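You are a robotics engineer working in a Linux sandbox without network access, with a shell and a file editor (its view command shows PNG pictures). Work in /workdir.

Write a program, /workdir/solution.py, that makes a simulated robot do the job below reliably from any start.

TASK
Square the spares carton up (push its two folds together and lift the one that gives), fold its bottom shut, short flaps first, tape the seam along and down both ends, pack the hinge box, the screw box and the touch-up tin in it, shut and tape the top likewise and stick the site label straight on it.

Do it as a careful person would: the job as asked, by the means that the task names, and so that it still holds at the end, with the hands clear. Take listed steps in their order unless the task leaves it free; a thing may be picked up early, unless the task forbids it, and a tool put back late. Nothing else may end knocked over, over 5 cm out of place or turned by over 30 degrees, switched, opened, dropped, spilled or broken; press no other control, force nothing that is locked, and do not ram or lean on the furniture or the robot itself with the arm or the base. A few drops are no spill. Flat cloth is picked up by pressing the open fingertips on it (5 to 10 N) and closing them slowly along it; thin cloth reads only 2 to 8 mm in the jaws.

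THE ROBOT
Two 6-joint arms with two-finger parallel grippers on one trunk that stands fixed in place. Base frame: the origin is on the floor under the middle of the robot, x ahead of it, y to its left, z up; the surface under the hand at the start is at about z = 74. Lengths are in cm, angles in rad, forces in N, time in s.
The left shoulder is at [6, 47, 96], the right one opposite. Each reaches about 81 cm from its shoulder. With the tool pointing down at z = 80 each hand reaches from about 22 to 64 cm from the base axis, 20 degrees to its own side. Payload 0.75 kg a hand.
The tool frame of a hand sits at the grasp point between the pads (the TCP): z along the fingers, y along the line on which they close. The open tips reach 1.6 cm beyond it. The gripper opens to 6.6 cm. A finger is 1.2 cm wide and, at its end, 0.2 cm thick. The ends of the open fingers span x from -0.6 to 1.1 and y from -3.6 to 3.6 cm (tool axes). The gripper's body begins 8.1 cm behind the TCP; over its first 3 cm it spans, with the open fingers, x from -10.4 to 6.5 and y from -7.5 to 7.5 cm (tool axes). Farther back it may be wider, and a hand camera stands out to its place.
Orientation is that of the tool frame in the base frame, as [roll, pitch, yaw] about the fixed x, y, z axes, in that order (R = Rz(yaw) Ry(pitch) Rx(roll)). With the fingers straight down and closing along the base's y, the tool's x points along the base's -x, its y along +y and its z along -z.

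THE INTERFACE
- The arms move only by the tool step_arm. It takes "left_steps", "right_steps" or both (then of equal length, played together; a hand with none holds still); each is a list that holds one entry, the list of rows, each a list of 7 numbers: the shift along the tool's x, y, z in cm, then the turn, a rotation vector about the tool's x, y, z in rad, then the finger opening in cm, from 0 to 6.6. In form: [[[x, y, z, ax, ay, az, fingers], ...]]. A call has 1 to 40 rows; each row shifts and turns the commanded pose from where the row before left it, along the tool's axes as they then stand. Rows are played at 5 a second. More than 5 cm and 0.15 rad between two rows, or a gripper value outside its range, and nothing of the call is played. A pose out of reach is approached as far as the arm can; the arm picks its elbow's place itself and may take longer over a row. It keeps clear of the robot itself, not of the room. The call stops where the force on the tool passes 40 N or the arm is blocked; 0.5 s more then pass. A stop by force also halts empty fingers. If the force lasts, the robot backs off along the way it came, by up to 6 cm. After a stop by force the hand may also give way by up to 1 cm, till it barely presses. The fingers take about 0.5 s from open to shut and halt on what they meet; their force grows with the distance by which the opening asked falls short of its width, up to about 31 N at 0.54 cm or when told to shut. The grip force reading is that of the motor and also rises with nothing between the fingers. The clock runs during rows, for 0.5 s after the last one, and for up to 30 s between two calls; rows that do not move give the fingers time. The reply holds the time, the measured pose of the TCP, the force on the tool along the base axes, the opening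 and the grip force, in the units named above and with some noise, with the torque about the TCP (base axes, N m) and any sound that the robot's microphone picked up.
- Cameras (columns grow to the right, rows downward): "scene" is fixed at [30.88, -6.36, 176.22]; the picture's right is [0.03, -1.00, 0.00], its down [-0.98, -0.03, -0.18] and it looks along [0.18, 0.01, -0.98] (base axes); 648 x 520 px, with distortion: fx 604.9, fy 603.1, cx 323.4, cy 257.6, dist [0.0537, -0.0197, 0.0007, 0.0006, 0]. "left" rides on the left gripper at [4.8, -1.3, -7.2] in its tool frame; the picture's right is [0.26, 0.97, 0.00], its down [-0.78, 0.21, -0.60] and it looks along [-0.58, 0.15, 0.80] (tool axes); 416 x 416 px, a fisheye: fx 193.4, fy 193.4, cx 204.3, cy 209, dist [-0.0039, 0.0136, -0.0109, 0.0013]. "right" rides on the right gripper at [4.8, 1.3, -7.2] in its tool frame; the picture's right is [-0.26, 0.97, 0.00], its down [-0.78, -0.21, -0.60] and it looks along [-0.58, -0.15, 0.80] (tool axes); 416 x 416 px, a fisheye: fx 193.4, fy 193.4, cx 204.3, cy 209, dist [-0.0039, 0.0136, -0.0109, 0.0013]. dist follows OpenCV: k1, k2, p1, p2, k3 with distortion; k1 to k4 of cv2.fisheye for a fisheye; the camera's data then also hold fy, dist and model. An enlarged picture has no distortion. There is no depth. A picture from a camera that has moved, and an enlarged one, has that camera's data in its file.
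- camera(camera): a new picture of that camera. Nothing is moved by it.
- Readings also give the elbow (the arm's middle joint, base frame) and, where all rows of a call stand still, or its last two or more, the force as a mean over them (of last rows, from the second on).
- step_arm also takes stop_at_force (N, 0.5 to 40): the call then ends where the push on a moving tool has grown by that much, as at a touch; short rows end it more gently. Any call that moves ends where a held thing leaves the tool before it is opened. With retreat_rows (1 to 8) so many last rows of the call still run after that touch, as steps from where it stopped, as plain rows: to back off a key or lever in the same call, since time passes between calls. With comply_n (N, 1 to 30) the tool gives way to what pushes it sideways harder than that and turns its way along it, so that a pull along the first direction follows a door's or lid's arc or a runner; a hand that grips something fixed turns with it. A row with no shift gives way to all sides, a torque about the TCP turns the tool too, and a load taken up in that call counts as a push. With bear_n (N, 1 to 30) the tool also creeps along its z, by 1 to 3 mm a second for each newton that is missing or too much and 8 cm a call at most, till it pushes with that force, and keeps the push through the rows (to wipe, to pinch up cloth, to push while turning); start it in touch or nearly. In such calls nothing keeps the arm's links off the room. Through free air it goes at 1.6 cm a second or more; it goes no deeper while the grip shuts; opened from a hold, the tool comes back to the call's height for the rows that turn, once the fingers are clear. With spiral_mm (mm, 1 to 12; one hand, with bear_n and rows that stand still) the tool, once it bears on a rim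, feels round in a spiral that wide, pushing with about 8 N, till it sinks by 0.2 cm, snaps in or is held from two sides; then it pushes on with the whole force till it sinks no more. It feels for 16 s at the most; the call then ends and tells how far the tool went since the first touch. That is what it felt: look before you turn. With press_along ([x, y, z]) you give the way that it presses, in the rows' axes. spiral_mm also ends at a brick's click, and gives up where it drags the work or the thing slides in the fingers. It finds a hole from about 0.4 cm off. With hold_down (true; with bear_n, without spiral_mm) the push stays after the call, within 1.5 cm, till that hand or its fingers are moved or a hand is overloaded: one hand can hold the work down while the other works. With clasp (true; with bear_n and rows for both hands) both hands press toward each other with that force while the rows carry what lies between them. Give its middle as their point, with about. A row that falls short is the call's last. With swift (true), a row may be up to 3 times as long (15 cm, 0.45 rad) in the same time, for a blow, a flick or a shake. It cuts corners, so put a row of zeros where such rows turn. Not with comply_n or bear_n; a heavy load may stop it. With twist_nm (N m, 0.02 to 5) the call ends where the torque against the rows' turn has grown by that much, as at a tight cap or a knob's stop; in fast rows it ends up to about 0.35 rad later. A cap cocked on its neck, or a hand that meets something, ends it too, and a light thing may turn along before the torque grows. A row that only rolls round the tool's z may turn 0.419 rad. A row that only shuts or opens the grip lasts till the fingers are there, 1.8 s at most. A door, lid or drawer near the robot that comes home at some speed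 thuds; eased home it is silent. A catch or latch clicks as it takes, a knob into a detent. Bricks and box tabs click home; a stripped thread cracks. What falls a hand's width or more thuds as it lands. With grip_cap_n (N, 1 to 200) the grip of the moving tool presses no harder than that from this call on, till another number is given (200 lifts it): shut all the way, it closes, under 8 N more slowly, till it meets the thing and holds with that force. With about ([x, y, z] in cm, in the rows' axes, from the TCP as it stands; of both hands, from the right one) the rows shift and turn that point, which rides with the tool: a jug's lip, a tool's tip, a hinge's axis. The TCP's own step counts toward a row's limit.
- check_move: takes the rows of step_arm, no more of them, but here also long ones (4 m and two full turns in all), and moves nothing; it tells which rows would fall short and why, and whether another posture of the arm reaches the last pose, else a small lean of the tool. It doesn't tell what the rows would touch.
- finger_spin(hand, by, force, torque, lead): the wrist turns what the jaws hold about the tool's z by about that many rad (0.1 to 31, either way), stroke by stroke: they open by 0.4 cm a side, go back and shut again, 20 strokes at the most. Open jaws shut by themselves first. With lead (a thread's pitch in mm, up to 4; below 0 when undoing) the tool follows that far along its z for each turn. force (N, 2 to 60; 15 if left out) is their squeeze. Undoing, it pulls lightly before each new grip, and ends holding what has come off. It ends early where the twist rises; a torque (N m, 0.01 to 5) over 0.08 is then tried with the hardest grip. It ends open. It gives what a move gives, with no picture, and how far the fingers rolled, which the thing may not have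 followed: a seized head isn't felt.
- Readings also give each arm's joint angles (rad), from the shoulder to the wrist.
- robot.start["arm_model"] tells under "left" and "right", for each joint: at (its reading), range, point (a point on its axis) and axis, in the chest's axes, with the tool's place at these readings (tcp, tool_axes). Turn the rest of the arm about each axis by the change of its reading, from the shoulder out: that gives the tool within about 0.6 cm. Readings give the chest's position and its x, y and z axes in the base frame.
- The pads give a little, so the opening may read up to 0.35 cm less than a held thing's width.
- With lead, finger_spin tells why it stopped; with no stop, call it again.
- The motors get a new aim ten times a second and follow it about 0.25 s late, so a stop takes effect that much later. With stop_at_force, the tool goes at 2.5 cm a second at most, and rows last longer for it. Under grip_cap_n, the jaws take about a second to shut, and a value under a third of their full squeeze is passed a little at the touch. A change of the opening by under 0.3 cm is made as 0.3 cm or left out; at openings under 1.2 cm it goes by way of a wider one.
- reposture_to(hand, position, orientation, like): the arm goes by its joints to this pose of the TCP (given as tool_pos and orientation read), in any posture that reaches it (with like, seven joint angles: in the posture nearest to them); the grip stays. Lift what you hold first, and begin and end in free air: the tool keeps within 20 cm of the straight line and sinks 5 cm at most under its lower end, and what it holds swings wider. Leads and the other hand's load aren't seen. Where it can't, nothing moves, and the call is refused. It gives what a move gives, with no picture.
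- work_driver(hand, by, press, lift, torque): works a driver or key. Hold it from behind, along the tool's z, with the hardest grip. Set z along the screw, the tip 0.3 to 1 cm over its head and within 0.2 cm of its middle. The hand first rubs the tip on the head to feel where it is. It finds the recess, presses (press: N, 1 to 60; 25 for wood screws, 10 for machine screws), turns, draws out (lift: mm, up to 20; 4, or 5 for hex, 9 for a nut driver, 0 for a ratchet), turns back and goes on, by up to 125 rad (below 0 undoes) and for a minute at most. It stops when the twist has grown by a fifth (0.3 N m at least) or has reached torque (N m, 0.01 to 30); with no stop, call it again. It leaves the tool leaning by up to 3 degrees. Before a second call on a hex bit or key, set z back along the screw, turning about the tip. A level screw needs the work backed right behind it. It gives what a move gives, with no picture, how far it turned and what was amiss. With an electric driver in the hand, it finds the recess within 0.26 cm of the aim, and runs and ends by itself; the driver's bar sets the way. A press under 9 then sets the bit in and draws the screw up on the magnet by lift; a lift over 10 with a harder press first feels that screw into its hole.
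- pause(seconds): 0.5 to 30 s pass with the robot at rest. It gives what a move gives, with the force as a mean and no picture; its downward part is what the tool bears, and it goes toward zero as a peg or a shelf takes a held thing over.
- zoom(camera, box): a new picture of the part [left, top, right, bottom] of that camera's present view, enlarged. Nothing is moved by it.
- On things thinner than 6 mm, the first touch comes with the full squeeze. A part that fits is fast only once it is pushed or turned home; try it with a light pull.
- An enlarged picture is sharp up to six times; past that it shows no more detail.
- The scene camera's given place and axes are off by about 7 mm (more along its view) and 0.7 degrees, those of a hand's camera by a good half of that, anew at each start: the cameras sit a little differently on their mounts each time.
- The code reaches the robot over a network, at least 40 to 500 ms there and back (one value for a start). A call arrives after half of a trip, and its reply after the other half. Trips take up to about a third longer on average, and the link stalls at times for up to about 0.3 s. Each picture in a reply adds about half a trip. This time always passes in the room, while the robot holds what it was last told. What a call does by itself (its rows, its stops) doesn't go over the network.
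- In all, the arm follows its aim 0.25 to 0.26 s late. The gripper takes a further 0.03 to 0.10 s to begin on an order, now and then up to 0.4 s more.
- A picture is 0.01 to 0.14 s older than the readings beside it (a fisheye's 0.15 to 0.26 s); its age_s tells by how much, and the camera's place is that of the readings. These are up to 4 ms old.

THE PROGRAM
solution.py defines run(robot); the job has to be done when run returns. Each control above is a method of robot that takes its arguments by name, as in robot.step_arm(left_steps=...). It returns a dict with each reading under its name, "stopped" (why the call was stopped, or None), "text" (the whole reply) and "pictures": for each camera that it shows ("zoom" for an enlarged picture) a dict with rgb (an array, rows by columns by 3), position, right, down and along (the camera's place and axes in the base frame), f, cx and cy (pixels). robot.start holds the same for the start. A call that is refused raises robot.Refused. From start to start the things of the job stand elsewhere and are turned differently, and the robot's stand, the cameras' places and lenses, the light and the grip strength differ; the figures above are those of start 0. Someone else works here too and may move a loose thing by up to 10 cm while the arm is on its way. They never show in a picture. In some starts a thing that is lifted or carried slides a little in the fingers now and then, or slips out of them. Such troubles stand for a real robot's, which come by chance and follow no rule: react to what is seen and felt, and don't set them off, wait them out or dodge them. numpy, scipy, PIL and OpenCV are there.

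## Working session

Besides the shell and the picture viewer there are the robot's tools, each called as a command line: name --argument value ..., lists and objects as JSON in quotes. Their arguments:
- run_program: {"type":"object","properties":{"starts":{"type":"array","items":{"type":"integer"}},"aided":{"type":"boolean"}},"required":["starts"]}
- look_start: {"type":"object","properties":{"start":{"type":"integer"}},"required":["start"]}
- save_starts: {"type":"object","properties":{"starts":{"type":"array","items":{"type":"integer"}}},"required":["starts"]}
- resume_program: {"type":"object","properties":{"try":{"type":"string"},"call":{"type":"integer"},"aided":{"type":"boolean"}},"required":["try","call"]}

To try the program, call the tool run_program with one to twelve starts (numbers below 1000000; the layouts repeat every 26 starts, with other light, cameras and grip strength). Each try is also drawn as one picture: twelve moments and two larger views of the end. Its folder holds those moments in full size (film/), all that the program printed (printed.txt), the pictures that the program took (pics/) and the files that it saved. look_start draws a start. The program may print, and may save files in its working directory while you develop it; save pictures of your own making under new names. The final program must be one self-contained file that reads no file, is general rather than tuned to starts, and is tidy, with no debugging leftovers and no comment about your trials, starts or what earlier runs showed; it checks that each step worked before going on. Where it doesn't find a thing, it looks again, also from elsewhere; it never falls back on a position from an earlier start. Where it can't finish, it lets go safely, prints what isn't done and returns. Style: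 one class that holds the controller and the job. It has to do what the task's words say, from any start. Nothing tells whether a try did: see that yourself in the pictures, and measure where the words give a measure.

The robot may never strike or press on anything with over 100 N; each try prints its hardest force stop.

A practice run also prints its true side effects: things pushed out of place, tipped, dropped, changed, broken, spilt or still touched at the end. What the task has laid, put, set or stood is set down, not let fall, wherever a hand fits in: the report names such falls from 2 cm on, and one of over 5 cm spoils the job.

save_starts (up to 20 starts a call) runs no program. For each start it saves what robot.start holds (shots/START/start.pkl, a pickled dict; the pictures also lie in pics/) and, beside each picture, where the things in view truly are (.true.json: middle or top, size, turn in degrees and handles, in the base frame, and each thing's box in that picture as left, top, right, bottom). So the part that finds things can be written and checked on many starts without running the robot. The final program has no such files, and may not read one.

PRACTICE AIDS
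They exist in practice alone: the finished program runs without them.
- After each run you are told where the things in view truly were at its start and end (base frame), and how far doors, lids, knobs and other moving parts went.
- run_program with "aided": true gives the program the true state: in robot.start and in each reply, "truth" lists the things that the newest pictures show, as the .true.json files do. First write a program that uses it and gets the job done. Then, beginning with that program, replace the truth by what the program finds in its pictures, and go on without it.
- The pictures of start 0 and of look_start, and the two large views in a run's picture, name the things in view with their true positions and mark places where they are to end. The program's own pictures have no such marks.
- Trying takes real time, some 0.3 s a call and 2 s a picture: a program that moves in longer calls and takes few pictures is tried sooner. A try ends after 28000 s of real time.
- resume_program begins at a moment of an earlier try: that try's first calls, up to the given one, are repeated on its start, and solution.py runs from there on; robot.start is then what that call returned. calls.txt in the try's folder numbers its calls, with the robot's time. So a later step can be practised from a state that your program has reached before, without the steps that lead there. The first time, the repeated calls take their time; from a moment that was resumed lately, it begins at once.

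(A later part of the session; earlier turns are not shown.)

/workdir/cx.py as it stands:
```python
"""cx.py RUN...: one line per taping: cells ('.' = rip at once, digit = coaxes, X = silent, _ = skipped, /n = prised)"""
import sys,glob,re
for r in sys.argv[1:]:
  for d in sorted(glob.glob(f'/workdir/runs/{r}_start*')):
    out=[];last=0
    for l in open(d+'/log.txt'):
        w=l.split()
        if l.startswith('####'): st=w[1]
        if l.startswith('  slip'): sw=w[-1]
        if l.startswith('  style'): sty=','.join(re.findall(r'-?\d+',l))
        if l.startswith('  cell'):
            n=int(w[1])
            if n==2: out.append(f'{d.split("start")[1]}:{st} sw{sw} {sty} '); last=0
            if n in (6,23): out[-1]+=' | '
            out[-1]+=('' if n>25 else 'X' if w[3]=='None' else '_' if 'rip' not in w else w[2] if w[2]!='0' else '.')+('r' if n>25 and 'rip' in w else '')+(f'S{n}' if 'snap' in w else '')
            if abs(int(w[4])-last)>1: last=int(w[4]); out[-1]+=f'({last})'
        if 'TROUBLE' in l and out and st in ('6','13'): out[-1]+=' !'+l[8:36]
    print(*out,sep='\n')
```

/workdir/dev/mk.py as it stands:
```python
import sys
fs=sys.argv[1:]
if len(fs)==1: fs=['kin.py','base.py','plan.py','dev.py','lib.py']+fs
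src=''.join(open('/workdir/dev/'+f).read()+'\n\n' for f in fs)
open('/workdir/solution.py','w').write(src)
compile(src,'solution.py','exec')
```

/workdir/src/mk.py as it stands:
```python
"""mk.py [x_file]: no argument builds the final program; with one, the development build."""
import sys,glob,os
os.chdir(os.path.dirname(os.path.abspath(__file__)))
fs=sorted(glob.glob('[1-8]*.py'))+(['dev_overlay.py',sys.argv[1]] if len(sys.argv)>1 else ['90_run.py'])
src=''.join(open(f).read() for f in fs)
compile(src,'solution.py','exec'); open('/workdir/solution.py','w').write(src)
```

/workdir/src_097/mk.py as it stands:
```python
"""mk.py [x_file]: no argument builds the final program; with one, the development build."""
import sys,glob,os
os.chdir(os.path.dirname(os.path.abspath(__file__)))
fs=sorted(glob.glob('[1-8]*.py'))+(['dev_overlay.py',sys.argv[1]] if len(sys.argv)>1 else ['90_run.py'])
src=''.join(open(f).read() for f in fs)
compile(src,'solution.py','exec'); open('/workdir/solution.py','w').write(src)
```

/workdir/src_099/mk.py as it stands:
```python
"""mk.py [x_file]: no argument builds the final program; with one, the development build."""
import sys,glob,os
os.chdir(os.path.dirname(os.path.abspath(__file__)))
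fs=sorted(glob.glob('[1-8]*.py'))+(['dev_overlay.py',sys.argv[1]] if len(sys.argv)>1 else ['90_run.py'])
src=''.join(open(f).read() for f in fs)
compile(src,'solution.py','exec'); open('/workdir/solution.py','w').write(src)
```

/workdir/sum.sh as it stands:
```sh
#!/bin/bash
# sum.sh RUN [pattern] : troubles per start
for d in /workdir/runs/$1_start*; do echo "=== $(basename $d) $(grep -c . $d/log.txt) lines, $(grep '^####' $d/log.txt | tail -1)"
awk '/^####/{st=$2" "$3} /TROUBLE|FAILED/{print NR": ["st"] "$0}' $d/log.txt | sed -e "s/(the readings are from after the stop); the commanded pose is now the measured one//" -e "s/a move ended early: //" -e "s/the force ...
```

```bash
cd /workdir; cp -r src src_104; ./sum.sh 104; python3 cx.py 104; wc -l src/*.py; ls
```

```text
=== 104_start27 569 lines, #### 15 stick_label t=1074 cpu=35 mem=219
=== 104_start33 622 lines, #### 15 stick_label t=1208 cpu=42 mem=218
349: [9 pack_hinge]  stopped in row 5 left hand: the held thing left the tool; the commanded pose is now the measured one [pack, 1959, pick, 1774]
393: [11 pack_tin]   find tin FAILED share [0. 0.] [31.5 23.4 -0. ] true [ 31.5  23.5 -74. ]
564: [14 put_gun_back]  the gun has slipped [put_gun_back, 2045, check_grip, 2393, check_grip, 1984]
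=== 104_start36 595 lines, #### 15 stick_label t=1103 cpu=37 mem=219
53: [2 make_room]   find hinge box FAILED share [0.   0.12] [53.7 28.6 -0.5] true [54.  28.3 -1. ]
359: [11 pack_tin]   find tin FAILED share [0.38 0.38] [28.5 16.3 -0. ] true [ 28.6  16.1 -62. ]
561: [15 stick_label]  the left hand cannot reach [41. -6. 92.] [stick_label, 2109, lay_label, 2102, rows, 1134, posture, 1120]
=== 104_start40 569 lines, #### 15 stick_label t=1173 cpu=38 mem=219
=== 104_start44 350 lines, #### 6 shut t=370 cpu=19 mem=219
247: [6 shut]  the tape does not take [tape, 2033]
298: [6 shut]  the tape does not take [tape, 2033]
348: [6 shut]  the tape does not take [tape, 2033]
350: [6 shut] FAILED repeatedly
=== 104_start50 563 lines, #### 15 stick_label t=990 cpu=33 mem=219
516: [14 put_gun_back]  stopped in row 1 right hand: the held thing left the tool; the commanded pose is now the measured one [put_gun_back, 2046, lay_gun_down, 1991]
27:6 sw9.9 0,6,165,0 ... | .........1(2).1.(0) | ...S27(6)
27:13 sw2.4 0,27,165,0 .2(8). | .(2).1(0)......... | .(8)..S25S27
33:6 sw2.6 0,6,165,0 ... | .........11(2).(0) | .3.(6)S27(2)
33:13 sw5.3 0,27,165,0 .2(11). | .(4)..(2)..(0)11..1(4).. | .(11)__S27(8)
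36:6 sw0.9 0,6,165,0 .... | X........... | ...S27(3)
36:13 sw2.1 0,27,165,4 .1(6). | 1(0)1.......... | .(8)..S25S27
40:6 sw1.9 0,6,165,0 ... | ............ | ...S27(2)
40:13 sw0.7 0,27,165,0 ... | ............ | .(5)..S25(7)S27
44:6 sw5.3 0,6,165,0 ... | XX !the tape does not take [('ta
44:6 sw1.5 0,6,165,0 X !the tape does not take [('ta
44:6 sw2.4 0,6,165,0 X !the tape does not take [('ta
50:6 sw13.5 -4,6,160,0 ... | ............ | ..1S27
50:13 sw9.0 0,27,165,4 ..1(4) | .(0)........... | ...(2)S26
   241 src/10_geom.py
   117 src/20_shapes.py
   517 src/25_scripts.py
   180 src/30_vision.py
   243 src/40_motion.py
    96 src/45_planning.py
   136 src/50_seeing.py
   155 src/55_finding.py
   500 src/60_job.py
     4 src/90_run.py
   235 src/dev_overlay.py
    40 src/dry.py
     7 src/ed.py
    20 src/ev.py
    44 src/fake.py
    17 src/gv.py
     6 src/mk.py
    34 src/pl.py
    42 src/vz.py
    52 src/x_collect.py
    20 src/x_crease.py
    35 src/x_cut.py
    17 src/x_flip.py
    19 src/x_job.py
    16 src/x_label.py
    49 src/x_lever.py
    32 src/x_tape.py
  2874 total
bl.py
c.sh
cl.py
cx.py
dev
dm.py
last.sh
layouts.pkl
lv.py
mont.py
pics
pk.py
runs
shots
sn.py
solution.py
src
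src_097
src_099
src_104
start0
sum.sh
sv.py
tl.sh
tp.py
tt.sh
```

```bash
cd /workdir/src; python3 mk.py; wc ../solution.py; cat 60_job.py
```

```text
  2189  14449 118449 ../solution.py

    # ------------------------------------------------------------ making room

    def plan(self):
        """Chooses where on this bench each part of the work is done."""
        def shutting(state, spot):
            rim, later = placed(spot, RIM[state]), placed(spot + DRIFT[state], RIM[state])
            return [*tucking(rim, RESTING[state]), *closing(later), *taping(state, spot + DRIFT[state], gun_grip(), near=NEAR[state]),
                    dict(rests=footprint(spot), passes=hull(placed(spot), 18, 0)), *(labelling(later, label_grip()) if state == 'upright' else ())]

        def starting(state, spot):
            return creasing(state, np.r_[spot[:3], 90]) + carrying(state, spot, at['shut', state])

        def filling(spot):
            return packing('hinge box', spot)[:3] + packing('screw box', spot)[:3]
        at = self.stations
        for name, script, usual in (
                (('shut', 'inverted'), lambda spot: shutting('inverted', spot), (38, -11, 148)),
                (('shut', 'upright'), lambda spot: shutting('upright', spot), (40.5, -11.5, 146)),
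                ('square', lambda v: squaring(v[:3], v[3]), (44.5, np.clip(self.spots['flat'][1], -14, -6), 0, 1)),
                (('crease', 'inverted'), lambda v: standing_up(np.r_[at['square'][:3], 76], v[3:], v[:3])[4:] + starting('inverted', v),
                 (39, -2, 90, 38, -2, 1)),
                ('flip', lambda spot: sliding(at['shut', 'inverted'], spot) + flipping(spot, spot), (40, -10, 175)),
                (('crease', 'upright'), lambda spot: carrying('upright', at['flip'], spot) + filling(spot) + starting('upright', spot), (40, -2, 90))):
            at[name] = self.arrange(script, usual)
            self.reserve(script(at[name]))
        self.planned['packing'] = block(placed(at['crease', 'upright']), [27, 20, 40])

    def reserve(self, script):
        """Adds what a script sweeps near the table to the zone that is kept free of the goods."""
        balls = np.vstack([self.zone, *self.trace(script)[2]])
        self.zone = balls[balls[:, 2] - balls[:, 3] < TABLE + 7]

    def serves(self, spot, station, script, slack):
        """Whether a script that is planned for a station can be played at this spot with no more than this loss of room."""
        here, there = (self.margins(script(place), FIXED) for place in (spot, station))
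        return change(spot, station) < 1 or abs(spot[2] - station[2]) < 8 and np.all(here > np.minimum(there, 1.8) - slack)

    def make_room(self, script=()):
        """Sets aside the goods that lie in the way of the work, this script included, or where the carton would keep the hand from them."""
        def in_the_way(name):
            return gap(self.zone, self.obstacles[name]) < 1.5 or self.best_hold(name, True, ('plate', 'label', 'packing'))[1] < 0.3
        self.reserve(script)
        for _ in range(6):
            crowding = list(filter(in_the_way, GOODS))
            if not crowding:
                return
            name = max(crowding, key=lambda name: min(1, self.best_hold(name, False)[1]))
            self.park(name, self.pick(name, False))
        raise RuntimeError('the goods are still in the way')

    def free_spot(self, name, hold):
        """A free spot, not far off, for the thing in the left hand."""
        def worth(spot):
            outline = app(placed(spot), ring)
            balls = np.column_stack([outline, np.zeros(len(outline))])
            room = min(outline[:, 0].min() - self.edges[0], self.edges[1] - outline[:, 1].max(),
                       gap(self.zone, bulk(name, spot)) - 1.5, gap(balls, self.planned['packing']) - 8,
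                       *(gap(balls, self.obstacles[other]) - 2 for other in ('label', 'carton', *GOODS) if other in self.obstacles))
            return min(room, 2.5) - 0.02 * norm((spot - self.spots[name])[:2])
        ring = np.array(list(itertools.product((-0.5, 0, 0.5), (-0.5, 0.5), [0.5]))) * GOODS[name]
        spots = [np.array(spot) for spot in itertools.product(np.arange(self.edges[0] + 4, 62, 2), np.arange(self.edges[1] - 4.5, 12, -2), (0, 90))]
        options = [(spot + [0, 0, turn],) for spot in sorted(spots, key=worth, reverse=True)[:15] for turn in (0, 180)]
        return self.choose(lambda spot: parking(name, spot, hold), options, self.obstacles.keys() - {'table'})[0][0]

    def best_hold(self, name, to_pack, names=None):
        """The hold on one of the goods and the way to lift it that keep clear of all else, and the room that they leave."""
        spot, length = self.spots[name], GOODS[name][0]
        away = -2.5 * Rz(self.spots['label'][2])[:, 0]
        turns = sorted(range(0, 360, 30) if name == 'tin' else (0, 180), key=lambda turn: abs(wrap(spot[2] + turn + 20)))
        alongs = [0] if name == 'tin' else np.array((0.7, 0.4, 1) if to_pack else (0, 1, -1)) * 0.35 * (length - 5)
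        styles = itertools.product((0, 16, -16), (0 * away, away), alongs, [PITCH] if to_pack else [0, 19, 35], turns)
        options = [(goods_hold(along, turn, pitch), draw, tilt) for tilt, draw, along, pitch, turn in styles]
        return self.choose(functools.partial(taking, name, spot), options, names or self.obstacles.keys() - {'table', name})

    def pick(self, name, to_pack):
        """Takes one of the goods with the left hand; gives the hand's pose in the thing's frame."""
        def script():
            if not chosen or change(chosen['spot'], self.spots[name]) >= 1.5:
                chosen.update(spot=self.spots[name], style=self.best_hold(name, to_pack)[0])
            return taking(name, self.spots[name], *chosen['style'])
        chosen = {}
        steps = self.approach(name, script, 'left')
        self.play(steps, 1, 4)
        self.check_width(name)
        hold = chosen['style'][0] @ inv(self.aim('left')) @ self.tool('left')
        del self.obstacles[name]
        self.in_hand, self.load['left'] = (name, hold), goods_load(name, hold)
        self.play(steps[4:])
        return hold

    def check_width(self, name):
        if abs(self.width('left') - GOODS[name][1] - 0.05) > 0.6:
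            raise RuntimeError(f'the {name} is not in the jaws')

    def put(self, name, script):
        try:
            self.play(script, 0, 3)
            self.check_width(name)
            if (self.tool('left') - self.aim('left'))[2, 3] > 1.3:
                raise RuntimeError(f'the {name} did not come down to its place')
        except RuntimeError:
            if self.tool('left')[2, 3] < script[0]['left'][2, 3] - 2:
                self.move(left=script[0]['left'], speed=8)
            raise
        self.leave(*self.in_hand)
        self.play(script, 3)

    def leave(self, name, hold):
        """Notes that the thing which the left hand carried now lies under that hand."""
        T, self.in_hand = self.tool('left') @ inv(hold), None
        self.note(name, np.r_[T[:2, 3], math.degrees(math.atan2(T[1, 0], T[0, 0]))])

    def park(self, name, hold):
        self.put(name, parking(name, self.free_spot(name, hold), hold))
        self.find(name, [self.look('left')], 5)

    # ------------------------------------------------------------ making up the carton

    def bring_flat(self):
        """Brings the flat carton to where both hands can square it."""
        def direct(spot):
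            return self.best(functools.partial(dragging, spot, station), DRAGS, FIXED)

        def by_way_of(step):
            via = self.spots['flat'] + step
            return dragging(self.spots['flat'], via, {'right': (0, -9, 1.3)}) + direct(via)

        def script():
            spot, steps = self.spots['flat'], direct(self.spots['flat'])
            if self.margins(steps, ('label', 'gun')).min() > -1.5 or change(spot, station) < 4:
                return steps
            return self.best(by_way_of, [(6 * Rz(heading)[0],) for heading in range(0, 360, 45)], FIXED)[:4]
        station, aside = self.stations['square'][:3], self.stations['square'][3]
        for slack in np.linspace(0.7, 1.6, 7):
            if self.serves(self.locate('flat'), station, lambda spot: squaring(spot, aside), slack):
                return
            self.make_room(script())
            self.play(self.approach('flat', script))
            self.note('flat', station)
            self.withdraw()
        raise RuntimeError('the flat carton does not follow the hands')

    def lever(self):
        """Pushes the folds together and lifts the right one. Pushed too low, it does not give; too high, the pad slips over it."""
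        def span():
            return norm(app(self.tool('left'), [0.6, 0, 1.6]) - app(self.tool('right'), BLADE))
        height = 1.0
        for _ in range(8):
            self.bring_flat()
            self.make_room(squaring(self.spots['flat'], self.stations['square'][3]))
            self.play(self.approach('flat', lambda: squeezing(self.spots['flat'], height)))
            spot, shut = self.spots['flat'], span()
            if shut > 39.5:
                self.play(levering(spot))
                if 37.8 < span() < shut - 0.9:
                    return np.r_[spot, 35]
                self.play(lowering(spot), 0, 1)
            height += 0.11 if span() > 39.5 else -0.14
            self.play(lowering(spot), 1)
            self.withdraw()
        raise RuntimeError('the flat carton does not give')

    def square_up(self):
        def script():
            steps = propping(self.spots['lying'])
            if self.margins(steps, FIXED).min() < -0.8:
                raise RuntimeError('there is no room for the hands by the half open carton')
            return steps
        if self.state == 'lying' and self.spots['lying'][3] < 12:
            self.note('flat', self.spots['lying'][:3])
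        if self.state == 'flat':
            spot = self.lever()
        elif self.spots['lying'][3] > 55:
            return
        else:
            self.play(self.approach('lying', script))
            spot = self.spots['lying']
        aside = self.choose(squaring, [(spot[:3], aside) for aside in range(13)], FIXED)[0][1]
        if self.transform(raising(spot, aside), 'lying', np.r_[beside(spot, aside)[:3], 75])[3] < 55:
            raise RuntimeError('the carton did not stay open')

    def transform(self, script, state, spot):
        """Plays a script that is to leave the carton in another state at this spot, and finds it there."""
        self.spots[state], self.possible = spot, (self.state, state)
        self.play(script)
        self.note(state, spot)
        self.withdraw()
        if self.identify() != state:
            raise RuntimeError(f'the carton is still {self.state}')
        return self.spots[state]

    def review(self, state, spot):
        """Takes the hands away and finds the carton, which should now be in this state at this spot."""
        self.note(state, spot)
        self.withdraw()
        return self.locate(state)

    def inspect(self, along, across):
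        """Finds the shut carton with the right hand's camera aimed at this point of its lid."""
        self.travel('right', self.above('right', app(placed(self.spots[self.state], RIM[self.state]), [along, across, 0])), 6.6)
        return self.locate(self.state)

    def stand_up(self):
        def script():
            return standing_up(self.spots['lying'], turn, station)
        home, station = self.stations['square'][:3], self.stations['crease', 'inverted']
        if self.state == 'lying':
            for slack in (0.5, 0.8, 1.1):
                if abs(self.spots['lying'][1] - home[1]) < 1.5 or self.serves(self.spots['lying'], home, gripping, slack):
                    break
                self.play(self.approach('lying', lambda: shoving(self.spots['lying'], home)))
                self.review('lying', np.r_[home, self.spots['lying'][3]])
            turn = self.arrange(lambda turn: standing_up(self.spots['lying'], turn, station)[4:], station[3:])
            self.transform(self.approach('lying', script), 'inverted', np.r_[station[:3], 90, 0, 0, 0, 0])

    def carry(self, purpose, splay=0):
        """Brings the open carton to its station for this purpose."""
        state, station = self.state, self.stations[purpose, self.state]
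        for tolerance in (1, 1.3, 2):
            if change(self.spots[state], station) < tolerance:
                return
            self.play(self.approach(state, lambda: carrying(state, self.spots[state], station, splay)))
            self.review(state, np.r_[station[:3], self.spots[state][3:]])
        raise RuntimeError('the carton does not stay where it is put')

    def fold_shorts(self):
        state = self.state
        self.carry('crease')
        self.play(self.approach(state, lambda: creasing(state, self.spots[state])))
        spot = self.review(state, np.r_[self.spots[state][:4], [RESTING[state]] * 2, self.spots[state][6:]])
        points = [app(flap(placed(spot, RIM[state]), i, RESTING[state]), [along, 0, 4]) for i in (0, 1) for along in (-3, 0, 3)]
        self.confirm('lit card', points, 'the short flaps did not stay down')

    def fold_longs(self):
        """Folds the long flaps over the short ones; the left hand goes on holding them."""
        state = self.state
        if self.spots[state][7] < 20:
            self.carry('shut')
            self.play(self.approach(state, lambda: tucking(placed(self.spots[state], RIM[state]), RESTING[state])))
            if self.locate(state, np.r_[self.spots[state][:4], 82, 82, 0, 30])[7] < 20:
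                raise RuntimeError('the first long flap did not go over the short ones')
        spot = self.spots[state]
        self.note(state, np.r_[spot[:6], 25, 40])
        self.play(self.best(closing, itertools.product([placed(spot, RIM[state])], (45, 37, 30), (15, 0, 25))))
        self.note(state, np.r_[spot[:3], [90] * 5])
        self.find_seam()

    def find_seam(self):
        state = self.state
        rim = placed(self.inspect(-6, 2), RIM[state])
        self.confirm('lit card', app(rim, [(x, y, 0) for x in (-2, 0) for y in (-2, -1, 1, 2)]), 'the long flaps are not shut')
        plain, across, turn = max(self.seam(view, rim) for view in self.latest if view['camera'] != 'left')
        if plain > 2:
            self.note(state, self.spots[state] + np.r_[across * rim[:2, 1], turn, [0] * 5])

    def turn_over(self):
        def script(spot):
            return flipping(spot, station)
        station = self.stations['flip']
        if self.state == 'inverted':
            for slack in (0.8, 1, 1.2):
                if self.serves(self.spots['inverted'], station, script, slack):
                    break
                self.play(self.approach('inverted', lambda: sliding(self.spots['inverted'], station)))
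                self.review('inverted', np.r_[station, [90] * 5])
            self.make_room(script(self.spots['inverted']))
            self.transform(self.approach('inverted', lambda: script(self.spots['inverted'])), 'upright', np.r_[station, 90, 0, 0, 0, 0])
        self.carry('crease', splay=18)  # a long flap that leans in would lock the short ones

    def pack(self, name):
        if np.any(np.abs(app(inv(placed(self.spots['upright'])), placed(self.spots[name])[:3, 3])) > (11, 7.5, 1)):
            self.carry('crease')
            hold = self.pick(name, True)
            self.put(name, self.approach('upright', lambda: packing(name, self.spots['upright'], hold[2, 3])))
        del self.obstacles[name]

    # ------------------------------------------------------------ tape and label

    def take_gun(self):
        steps = self.approach('gun', lambda: self.best(fetching, itertools.product([self.spots['gun']], TWISTS, ROLLS), NEAR_GUN), 'right')
        self.play(steps, 1, 4)
        if not 1.6 < self.width('right') < 2.6:
            raise RuntimeError('the gun is not in the jaws')
        del self.obstacles['gun']
        self.grip_on_gun = gun_grip()
        self.play(steps, 4)

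    def check_grip(self):
        """Sees how the gun now sits in the right hand."""
        views = [self.look('right'), self.look('scene')]
        T = gun_grip() @ inv(self.tool('right'))
        views[0]['arms'], views[1]['arms'] = np.zeros((0, 4)), carried(T, views[1]['arms'][:-len(GUN_BALLS) - 8])
        for view in views:
            view.update(mount=T @ self.eye(view), camera='known')
        spots, shares = max((self.fit(views, {'slip': (0, 0, swing)}, (1.2, 0.7, 0.4, 0.2, 0.15)) for swing in (-12, -3, 6, 16, 28, 40)),
                            key=lambda result: result[1]['slip'] - 0.006 * abs(result[0]['slip'][2]))
        if shares['slip'] < 0.3 or not 1.6 < self.width('right') < 2.6:
            raise RuntimeError('the gun has slipped')
        self.grip_on_gun = inv(slipped(spots['slip'])) @ gun_grip()
        self.load['right'] = gun_load(self.grip_on_gun)

    def lay_gun_down(self):
        options = [(self.spots['gun'] + [0, 0, turn], self.grip_on_gun, roll) for turn in TWISTS for roll in (*ROLLS, 0)]
        option = self.choose(returning, options, NEAR_GUN)[0]
        self.play(returning(*option))
        self.note('gun', option[0])

    def tape_script(self):
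        """The script for taping, in the style that suits this bench and the way in which the gun now sits in the hand."""
        self.check_grip()
        if self.grip_on_gun[2, 2] > -cos(20):
            raise RuntimeError('the gun has swung too far in the jaws')
        script = functools.partial(taping, self.state, self.spots[self.state], self.grip_on_gun)
        for name, values in TAPING.items():
            (value,), _ = self.choose(lambda value: script(**{name: value}), zip(values), ('plate', 'label', 'leaflet'))
            script = functools.partial(script, **{name: value})
        return script

    def prised(self):
        """How far the gun is turned between the jaws, to judge by their width."""
        return 48 * max(0, self.width('right') - 2.2)

    def lay_tape(self, script, number, aside):
        """Plays a step of the taping, and again harder and to each side till the tape is heard to take; gives how far aside that was."""
        rips, step = self.heard.count('rip'), script(prised=self.prised(), aside=aside)[number]
        self.play([step])
        if 'rolls' not in step or self.heard.count('rip') > rips:
            return aside
        if step['rolls'][2] < 0 and 'rolls' in script()[number - 1] and self.prised() > 5:  # the roller has run ahead
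            return aside
        for gain, more in ((1.25, 0), (1.25, 1.1), (1.25, -1.1), (1.5, 0), (1.5, 1.6), (1.5, -1.6)):
            steps = script(prised=self.prised(), aside=aside + more)
            self.play(retracing(steps[number - 1], steps[number], gain if self.prised() < 5 else 1))
            if self.heard.count('rip') > rips:
                return aside + more
        return None

    def tape(self):
        """Tapes the carton. One silent stretch may have been laid along with the one before it, but not two."""
        self.move(push={'left': -26 * Z})
        self.take_gun()
        self.play(self.tape_script()(), 0, 1)
        script, aside, silent, self.heard = self.tape_script(), 0, True, []
        for number, step in list(enumerate(script()))[1:]:
            taken = self.lay_tape(script, number, aside)
            if taken is None and silent:
                raise RuntimeError('the tape does not take')
            if 'rolls' in step:
                aside, silent = (aside, True) if taken is None else (taken, False)
        if 'snap' not in self.heard:
            raise RuntimeError('the tape was not cut')

    def shut(self):
        self.fold_longs()
        self.attempt(self.tape, self.find_seam, ['right'])

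    def put_gun_back(self):
        if self.load['right']['weight']:
            self.check_grip()
            self.lay_gun_down()
        self.withdraw()
        if not (self.taped(self.locate(self.state)) or self.taped(self.inspect(0, 0))):
            raise RuntimeError('the tape is not on the seam')

    def taped(self, spot):
        """Whether one of the latest views shows a browner band along the seam of the carton at this spot."""
        points = app(placed(spot, RIM[self.state]), grid(np.arange(-11, 12), (-1.2, 1.2, -5, 5), 0))
        for view in self.latest:
            maps, weights = self.overhead([view], points, ['rosy'])
            contrast = (maps['rosy'] @ (0.5, 0.5, -0.5, -0.5))[weights[0].min(axis=1) > 1]
            if len(contrast) > 7 and np.median(contrast) > 0.022:
                return True
        return False

    def clear_feeder(self):
        """Chooses how to take the label, and draws the carton aside if it is in the way of that."""
        def sequel(turn, step):
            return drawing(start, start + step) * bool(step.any()) + labelling(placed(start + step, RIM['upright']), label_grip(turn))

        def roomy(turn, step):
            return gap(swept[turn], bulk('upright', start + step)) > min(3, 1 + norm(step))
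        peels = {turn: peeling(self.spots['label'], label_grip(turn)) for turn in (-15, -30, -45)}
        rooms = {turn: min(0.8, self.margins(script, ['plate']).min()) for turn, script in peels.items()}
        swept = {turn: np.vstack(self.trace(peels[turn])[2]) for turn in peels if rooms[turn] == max(rooms.values())}
        steps = np.pad(list(itertools.product(range(-8, 9, 2), range(-26, 1, 2))), ((0, 0), (0, 6)))
        options = sorted(itertools.product(swept, steps), key=lambda option: norm(option[1]) - 0.6 * option[0])
        for _ in range(4):
            start = self.spots['upright']
            (turn, step), _ = self.choose(sequel, (option for option in options if roomy(*option)), FIXED)
            if not step.any():
                return label_grip(turn)
            self.play(self.approach('upright', lambda: drawing(self.spots['upright'], start + step)))
            self.review('upright', start + step)
        raise RuntimeError('the carton is still in front of the feeder')

    def peel_label(self):
        self.load['left'] = NO_LOAD
        self.grip_on_label = self.clear_feeder()
        steps = self.approach('label', lambda: peeling(self.spots['label'], self.grip_on_label))
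        self.play(steps, 0, 4)
        if self.width('left') > 0.35:
            raise RuntimeError('the jaws have caught the feeder')
        self.play(steps, 4)

    def lay_label(self):
        """Hangs the label over the lid, sets it straight and lays it down."""
        def script():
            return labelling(placed(self.spots['upright'], RIM['upright']), self.grip_on_label)
        self.inspect(-4, -5)
        self.play(self.approach('upright', script), 0, 2)
        for _ in range(3):
            error = self.label_error('hanging label', LABEL_START, self.looks('upright'))
            if change(error, (0, 0, 0)) < 0.5:
                break
            self.grip_on_label = inv(placed(error, 0)) @ self.grip_on_label
            self.play(script(), 1, 2)
        self.play(script(), 2)

    def stick_label(self):
        if self.grip_on_label is None or self.seek('label', self.spots['label'], [self.look('scene')])[0] > 0.55:
            self.peel_label()
        if self.load['left'] is LABEL_LOAD:
            self.lay_label()
        self.withdraw('left')
        self.play(smoothing(placed(self.spots['upright'], RIM['upright'])))
        self.inspect(-4, -3)
        if change(self.label_error('stuck label', LABEL_START + 1.6 * X, self.latest), (0, 0, 0)) > 2:
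            print('The label is on the carton, but not straight.')
        self.withdraw()

    def label_error(self, name, place, views):
        """How far the label's near edge is off this place on the lid, and how far it is turned against the seam."""
        carton = self.spots['upright']
        frame = placed(carton) @ pose(place)
        spots, shares = max((self.fit(views, {name: np.r_[frame[:2, 3], carton[2] + turn]}, (2, 1.2, 0.7, 0.4, 0.3)) for turn in (180, 165, 195, 150, 210)),
                            key=lambda result: result[1][name])
        if shares[name] < 0.3:
            raise RuntimeError('the label is not over the carton')
        return np.r_[app(inv(frame), [*spots[name][:2], 0])[:2], wrap(spots[name][2] - carton[2] - 180)]

    # ------------------------------------------------------------ the whole job

    def let_go(self, hands):
        """Frees the hands from the work; what they carry is put down first."""
        self.relax(*hands)
        loaded = [hand for hand in hands if self.load[hand]['weight'] and self.width(hand) > 1.2]
        empty = [hand for hand in hands if hand not in loaded and self.load[hand] is not LABEL_LOAD]
        self.load.update(dict.fromkeys(empty, NO_LOAD))
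        dropped = self.in_hand if 'left' in empty else None
        if dropped:
            self.leave(*dropped)
        self.move(jaws={hand: np.clip(self.width(hand) + 1, 3, 6.6) if hand in empty else self.jaw[hand] for hand in hands}, wait=2)
        for hand in hands:
            with contextlib.suppress(RuntimeError):
                self.move(**{hand: shifted(back(self.aim(hand), 3), 3 * Z)}, speed=8)
            if hand == 'left' and hand in loaded:
                self.park(*self.in_hand)
            elif hand in loaded:
                with contextlib.suppress(RuntimeError):
                    self.check_grip()
                self.lay_gun_down()
            self.withdraw(hand)
        if dropped:
            self.find(dropped[0], [self.look('scene')])

    def attempt(self, step, check, hands=HANDS, tries=5):
        """Does a step; after a mishap it frees these hands, checks how things stand and starts the step anew."""
        for number in range(tries):
            try:
                if number:
                    self.let_go(hands)
                if number and self.stations:
                    check()
                return step()
            except RuntimeError as mishap:
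                if number == tries - 1:
                    raise
                self.report(mishap)

    def report(self, mishap):
        print(f'Trying again, as {mishap}.')

    def work(self):
        steps = [('look the bench over', self.survey), ('plan the work', self.plan), ('make room', self.make_room),
                 ('square the carton up', self.square_up), ('stand it bottom up', self.stand_up),
                 ('fold the short bottom flaps', self.fold_shorts), ('shut and tape the bottom', self.shut),
                 ('lay the gun aside', self.put_gun_back), ('turn the carton over', self.turn_over),
                 *((f'pack the {name}', functools.partial(self.pack, name)) for name in GOODS),
                 ('fold the short top flaps', self.fold_shorts), ('shut and tape the top', self.shut), ('put the gun back', self.put_gun_back),
                 ('stick the label on', self.stick_label)]
        for number, (_, step) in enumerate(steps):
            try:
                self.attempt(step, self.identify)
            except Exception as mishap:
                print(f'Stopping, as {mishap}. Not done: {", ".join(what for what, _ in steps[number:])}.')
                with contextlib.suppress(RuntimeError):
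                    self.let_go(HANDS)
                return
        print('The carton is packed, taped and labelled.')
```

run_program --starts '[106,109,116,123]'

```text
start 106: the program ran to its end; ended at 1187 s after 537 calls; force stops 0; side effects: none; picture: runs/105_start106/film.png
truly, at the start (base frame, cm): spares carton middle [35.9, -10.1, 74.2], turned -82.0 degrees; hinge box middle [44.5, 35.7, 75.8], turned 156.0 degrees; spares carton inside top [31.5, -10.7, 82.8], turned -82.0 degrees; screw box middle [32.9, 20.2, 75.9], turned -94.0 degrees; touch-up tin middle [55.7, 9.8, 76.0], turned 86.0 degrees; site label middle [53.5, 21.7, 81.5], turned -96.0 degrees; spares carton left bottom flap middle [26.6, -7.8, 74.9], turned to 0.0 degrees (shut 90.0, open 0.0); spares carton front bottom flap middle [26.6, -11.4, 74.2], turned to 0.0 degrees (shut 90.0, open 0.0); spares carton left wall middle [35.5, -6.6, 74.9], turned to 2.0 degrees (shut 90.0, open 0.0); spares carton back bottom flap middle [28.9, -28.2, 75.2], turned to 0.0 degrees (shut 90.0, open 0.0); spares carton left top flap middle [44.4, -5.5, 74.9], turned to 0.0 degrees (shut 90.0, open 0.0); spares carton back wall middle [38.2, -27.0, 75.2], turned to 178.0 degrees (shut 90.0, open 0.0); spares carton front top flap middle [45.2, -8.9, 74.2], turned to 0.0 degrees (shut 90.0, open 0.0); label feeder middle [56.1, 21.4, 77.7], turned -96.0 degrees; spares carton back top flap middle [47.5, -25.7, 75.2], turned to 0.0 degrees (shut 90.0, open 0.0)
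truly, at the end (base frame, cm): spares carton middle [35.2, -22.1, 79.2], turned 144.0 degrees; site label middle [42.2, -11.3, 84.5], turned -127.0 degrees; spares carton front top flap middle [37.7, -18.6, 84.3], turned to 90.1 degrees (shut 90.0, open 0.0); spares carton left top flap middle [46.3, -19.6, 83.9], turned to 90.0 degrees (shut 90.0, open 0.0); red tape gun middle [46.5, -47.4, 76.9], turned 28.0 degrees; spares carton right top flap middle [33.7, -10.2, 83.9], turned to 90.0 degrees (shut 90.0, open 0.0); spares carton left wall middle [49.9, -22.0, 79.2], turned to 87.8 degrees (shut 90.0, open 0.0); spares carton back top flap middle [42.3, -11.2, 84.3], turned to 90.3 degrees (shut 90.0, open 0.0)
truly, parts that move: spares carton left bottom flap turns from 90 (shut) to 0 (open) degrees: 0 at the start, -18.4 to 138.2 on the way, 89.7 at the end; spares carton front bottom flap turns from 90 (shut) to 0 (open) degrees: 0 at the start, -3.7 to 90.3 on the way, 90 at the end; spares carton left wall turns from 90 (shut) to 0 (open) degrees: 2 at the start, 2 to 135 on the way, 87.8 at the end; spares carton back bottom flap turns from 90 (shut) to 0 (open) degrees: 0 at the start, -0.3 to 90.3 on the way, 90 at the end; spares carton left top flap turns from 90 (shut) to 0 (open) degrees: 0 at the start, 0 to 129.8 on the way, 90 at the end; spares carton back wall turns from 90 (shut) to 0 (open) degrees: 178 at the start, 45 to 178 on the way, 92.2 at the end; spares carton front top flap turns from 90 (shut) to 0 (open) degrees: 0 at the start, -6.8 to 90.3 on the way, 90.1 at the end; spares carton back top flap turns from 90 (shut) to 0 (open) degrees: 0 at the start, -2.5 to 90.3 on the way, 90.3 at the end
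The carton is packed, taped and labelled.

start 109: the program ran to its end; ended at 485 s after 233 calls; force stops 0; side effects: none; picture: runs/105_start109/film.png
truly, at the start (base frame, cm): spares carton middle [37.1, -19.2, 74.2], turned -88.0 degrees; hinge box middle [44.0, 6.6, 75.8], turned -87.0 degrees; spares carton inside top [32.7, -19.3, 82.8], turned -88.0 degrees; screw box middle [33.9, 4.1, 75.9], turned -132.0 degrees; touch-up tin middle [36.5, 21.0, 76.0], turned 161.0 degrees; site label middle [52.0, 13.2, 81.5], turned -87.0 degrees; spares carton left wall middle [37.0, -15.7, 74.9], turned to 2.0 degrees (shut 90.0, open 0.0); spares carton left bottom flap middle [28.0, -16.0, 74.9], turned to 0.0 degrees (shut 90.0, open 0.0); spares carton front bottom flap middle [27.7, -19.5, 74.2], turned to 0.0 degrees (shut 90.0, open 0.0); spares carton left top flap middle [46.0, -15.4, 74.9], turned to 0.0 degrees (shut 90.0, open 0.0); spares carton front top flap middle [46.5, -18.9, 74.2], turned to 0.0 degrees (shut 90.0, open 0.0); label feeder middle [54.6, 13.3, 77.7], turned -87.0 degrees; spares carton back wall middle [37.7, -36.1, 75.2], turned to 178.0 degrees (shut 90.0, open 0.0); spares carton back bottom flap middle [28.3, -36.5, 75.2], turned to 0.0 degrees (shut 90.0, open 0.0); spares carton back top flap middle [47.1, -35.8, 75.2], turned to 0.0 degrees (shut 90.0, open 0.0); carton leaflet middle [72.6, -13.5, 87.3], turned -91.0 degrees
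truly, at the end (base frame, cm): spares carton middle [31.9, 3.4, 89.6], turned -91.0 degrees; hinge box middle [57.3, 31.7, 75.8], turned 90.0 degrees; spares carton inside top [40.0, 2.2, 94.8], turned -91.0 degrees; screw box middle [47.2, 27.2, 75.9], turned 0.0 degrees; touch-up tin middle [31.1, 27.5, 76.0], turned 160.0 degrees; site label middle [52.0, 13.3, 82.8], turned -87.0 degrees; spares carton right bottom flap middle [38.0, -14.6, 95.9], turned to -4.3 degrees (shut 90.0, open 0.0); spares carton left bottom flap middle [39.3, 10.0, 100.9], turned to -8.0 degrees (shut 90.0, open 0.0); spares carton left wall middle [39.9, 11.2, 92.0], turned to 63.3 degrees (shut 90.0, open 0.0); spares carton right wall middle [39.1, -12.6, 87.2], turned to 63.3 degrees (shut 90.0, open 0.0); spares carton left top flap middle [41.9, 15.0, 84.6], turned to -35.6 degrees (shut 90.0, open 0.0); spares carton back bottom flap middle [46.1, -6.6, 98.8], turned to 1.1 degrees (shut 90.0, open 0.0); spares carton front bottom flap middle [31.0, 1.6, 98.8], turned to 1.0 degrees (shut 90.0, open 0.0); red tape gun middle [52.1, -57.2, 76.9], turned 18.0 degrees
truly, parts that move: spares carton left wall turns from 90 (shut) to 0 (open) degrees: 2 at the start, 2 to 135 on the way, 63.3 at the end; spares carton left bottom flap turns from 90 (shut) to 0 (open) degrees: 0 at the start, -26.2 to 1.7 on the way, -8 at the end; spares carton front bottom flap turns from 90 (shut) to 0 (open) degrees: 0 at the start, 0 to 3.6 on the way, 1 at the end; spares carton left top flap turns from 90 (shut) to 0 (open) degrees: 0 at the start, -68.9 to 0 on the way, -35.6 at the end; spares carton front top flap turns from 90 (shut) to 0 (open) degrees: 0 at the start, 0 to 7.3 on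 the way, 0.6 at the end; spares carton back wall turns from 90 (shut) to 0 (open) degrees: 178 at the start, 45 to 178 on the way, 116.7 at the end; spares carton back bottom flap turns from 90 (shut) to 0 (open) degrees: 0 at the start, 0 to 1.2 on the way, 1.1 at the end; spares carton back top flap turns from 90 (shut) to 0 (open) degrees: 0 at the start, 0 to 1.7 on the way, 1.5 at the end
Trying again, as a flap is not in the jaws.
Trying again, as the inverted carton is not to be seen.
Trying again, as a flap is not in the jaws.
Trying again, as the inverted carton is not to be seen.
Stopping, as the inverted carton is not to be seen. Not done: fold the short bottom flaps, shut and tape the bottom, lay the gun aside, turn the carton over, pack the hinge box, pack the screw box, pack the tin, fold the short top flaps, shut and tape the top, put the gun back, stick the label on.

start 116: the program ran to its end; ended at 1283 s after 535 calls; force stops 0; side effects: none; picture: runs/105_start116/film.png
truly, at the start (base frame, cm): hinge box middle [45.2, 0.5, 75.8], turned -90.0 degrees; spares carton inside top [50.4, -19.5, 82.8], turned -91.0 degrees; screw box middle [47.3, 12.1, 75.9], turned -82.0 degrees; touch-up tin middle [57.3, 18.2, 76.0], turned -37.0 degrees; site label middle [63.1, 5.3, 81.5], turned -111.0 degrees; spares carton left bottom flap middle [45.9, -15.9, 74.9], turned to 0.0 degrees (shut 90.0, open 0.0); spares carton front bottom flap middle [45.5, -19.4, 74.2], turned to 0.0 degrees (shut 90.0, open 0.0); spares carton left wall middle [54.9, -16.0, 74.9], turned to 2.0 degrees (shut 90.0, open 0.0); spares carton back bottom flap middle [45.3, -36.4, 75.2], turned to 0.0 degrees (shut 90.0, open 0.0); spares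 carton back wall middle [54.6, -36.5, 75.2], turned to 178.0 degrees (shut 90.0, open 0.0); spares carton left top flap middle [63.9, -16.1, 74.9], turned to 0.0 degrees (shut 90.0, open 0.0); spares carton front top flap middle [64.3, -19.7, 74.2], turned to 0.0 degrees (shut 90.0, open 0.0); spares carton back top flap middle [64.0, -36.6, 75.2], turned to 0.0 degrees (shut 90.0, open 0.0); label feeder middle [65.6, 4.4, 77.7], turned -111.0 degrees
truly, at the end (base frame, cm): spares carton middle [36.8, -18.8, 79.2], turned 145.0 degrees; site label middle [44.1, -8.3, 84.5], turned -126.0 degrees; spares carton front top flap middle [39.2, -15.3, 84.3], turned to 90.1 degrees (shut 90.0, open 0.0); spares carton left top flap middle [47.9, -16.1, 83.9], turned to 90.0 degrees (shut 90.0, open 0.0); spares carton left wall middle [51.5, -18.4, 79.2], turned to 88.2 degrees (shut 90.0, open 0.0); spares carton right top flap middle [35.1, -7.0, 83.9], turned to 90.0 degrees (shut 90.0, open 0.0); spares carton back top flap middle [43.8, -7.8, 84.3], turned to 90.3 degrees (shut 90.0, open 0.0)
truly, parts that move: spares carton left bottom flap turns from 90 (shut) to 0 (open) degrees: 0 at the start, -15.9 to 137.6 on the way, 89.7 at the end; spares carton front bottom flap turns from 90 (shut) to 0 (open) degrees: 0 at the start, -0.9 to 90.3 on the way, 90 at the end; spares carton left wall turns from 90 (shut) to 0 (open) degrees: 2 at the start, 2 to 135 on the way, 88.2 at the end; spares carton back bottom flap turns from 90 (shut) to 0 (open) degrees: 0 at the start, -2.2 to 90.3 on the way, 90 at the end; spares carton back wall turns from 90 (shut) to 0 (open) degrees: 178 at the start, 45 to 178 on the way, 91.8 at the end; spares carton left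 top flap turns from 90 (shut) to 0 (open) degrees: 0 at the start, 0 to 129.9 on the way, 90 at the end; spares carton front top flap turns from 90 (shut) to 0 (open) degrees: 0 at the start, -6.6 to 90.3 on the way, 90.1 at the end; spares carton back top flap turns from 90 (shut) to 0 (open) degrees: 0 at the start, -1.1 to 90.3 on the way, 90.3 at the end
The carton is packed, taped and labelled.

start 123: the program ran to its end; ended at 1451 s after 596 calls; force stops 5, the hardest at 42 N; side effects: none; picture: runs/105_start123/film.png
truly, at the start (base frame, cm): hinge box middle [38.9, 14.6, 75.8], turned -115.0 degrees; spares carton inside top [33.0, -17.3, 82.8], turned -106.0 degrees; screw box middle [39.3, 0.7, 75.9], turned -79.0 degrees; touch-up tin middle [28.7, 2.1, 76.0], turned 103.0 degrees; site label middle [51.7, 8.0, 81.5], turned -82.0 degrees; spares carton back top flap middle [41.8, -37.4, 75.2], turned to 0.0 degrees (shut 90.0, open 0.0); spares carton front top flap middle [46.4, -21.0, 74.2], turned to 0.0 degrees (shut 90.0, open 0.0); spares carton left top flap middle [47.0, -17.5, 74.9], turned to 0.0 degrees (shut 90.0, open 0.0); spares carton back wall middle [32.7, -34.8, 75.2], turned to 178.0 degrees (shut 90.0, open 0.0); spares carton left wall middle [38.3, -15.1, 74.9], turned to 2.0 degrees (shut 90.0, open 0.0); label feeder middle [54.3, 8.4, 77.7], turned -82.0 degrees; spares carton left bottom flap middle [29.6, -12.7, 74.9], turned to 0.0 degrees (shut 90.0, open 0.0); spares carton back bottom flap middle [23.7, -32.3, 75.2], turned to 0.0 degrees (shut 90.0, open 0.0); spares carton front bottom flap middle [28.3, -15.9, 74.2], turned to 0.0 degrees (shut 90.0, open 0.0); carton leaflet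 middle [76.7, -30.9, 87.3], turned -83.0 degrees; red tape gun middle [43.0, -56.9, 76.9], turned 0.0 degrees
truly, at the end (base frame, cm): spares carton middle [36.2, -18.7, 87.6], turned -8.0 degrees; hinge box middle [58.1, 25.4, 75.8], turned 89.0 degrees; spares carton inside top [37.4, -10.1, 92.1], turned -8.0 degrees; screw box middle [30.2, 25.5, 75.9], turned -89.0 degrees; touch-up tin middle [47.9, 25.4, 76.0], turned 103.0 degrees; site label middle [51.8, 7.9, 81.5], turned -82.0 degrees; spares carton front bottom flap middle [36.8, -14.5, 92.7], turned to 90.0 degrees (shut 90.0, open 0.0); spares carton left bottom flap middle [29.9, -9.2, 92.3], turned to 89.8 degrees (shut 90.0, open 0.0); spares carton right bottom flap middle [45.5, -11.1, 92.3], turned to 89.8 degrees (shut 90.0, open 0.0); red tape gun middle [43.2, -56.7, 76.9], turned -1.0 degrees; spares carton front top flap middle [36.2, -18.7, 78.3], turned to 0.0 degrees (shut 90.0, open 0.0); spares carton left wall middle [25.6, -8.5, 87.6], turned to 88.0 degrees (shut 90.0, open 0.0); spares carton back bottom flap middle [38.6, -5.9, 92.7], turned to 90.0 degrees (shut 90.0, open 0.0); spares carton right wall middle [49.8, -11.8, 87.6], turned to 88.0 degrees (shut 90.0, open 0.0)
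truly, parts that move: spares carton back top flap turns from 90 (shut) to 0 (open) degrees: 0 at the start, -0.1 to 6.4 on the way, 0.6 at the end; spares carton front top flap turns from 90 (shut) to 0 (open) degrees: 0 at the start, -1.6 to 5.6 on the way, 0 at the end; spares carton left top flap turns from 90 (shut) to 0 (open) degrees: 0 at the start, 0 to 0 on the way, 0 at the end; spares carton back wall turns from 90 (shut) to 0 (open) degrees: 178 at the start, 45 to 178 on the way, 92 at the end; spares carton left wall turns from 90 (shut) to 0 (open) degrees: 2 at the start, 2 to 135 on the way, 88 at the end; spares carton left bottom flap turns from 90 (shut) to 0 (open) degrees: 0 at the start, -19.6 to 137.7 on the way, 89.8 at the end; spares carton back bottom flap turns from 90 (shut) to 0 (open) degrees: 0 at the start, -1.5 to 90.3 on the way, 90 at the end; spares carton front bottom flap turns from 90 (shut) to 0 (open) degrees: 0 at the start, -2 to 90.3 on the way, 90 at the end
Trying again, as a move ended early: stopped in row 3 (left hand): the force on the tool passed its limit at 41 N (the readings are from after the stop); the commanded pose is now the measured one.
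Trying again, as a move ended early: stopped in row 3 (left hand): the force on the tool passed its limit at 40 N (the readings are from after the stop); the commanded pose is now the measured one.
Trying again, as a move ended early: stopped in row 3 (left hand): the force on the tool passed its limit at 40 N (the readings are from after the stop); the commanded pose is now the measured one.
Trying again, as a move ended early: stopped in row 3 (left hand): the force on the tool passed its limit at 40 N (the readings are from after the stop); the commanded pose is now the measured one.
Stopping, as a move ended early: stopped in row 3 (left hand): the force on the tool passed its limit at 42 N (the readings are from after the stop); the commanded pose is now the measured one. Not done: turn the carton over, pack the hinge box, pack the screw box, pack the tin, fold the short top flaps, shut and tape the top, put the gun back, stick the label on.
```

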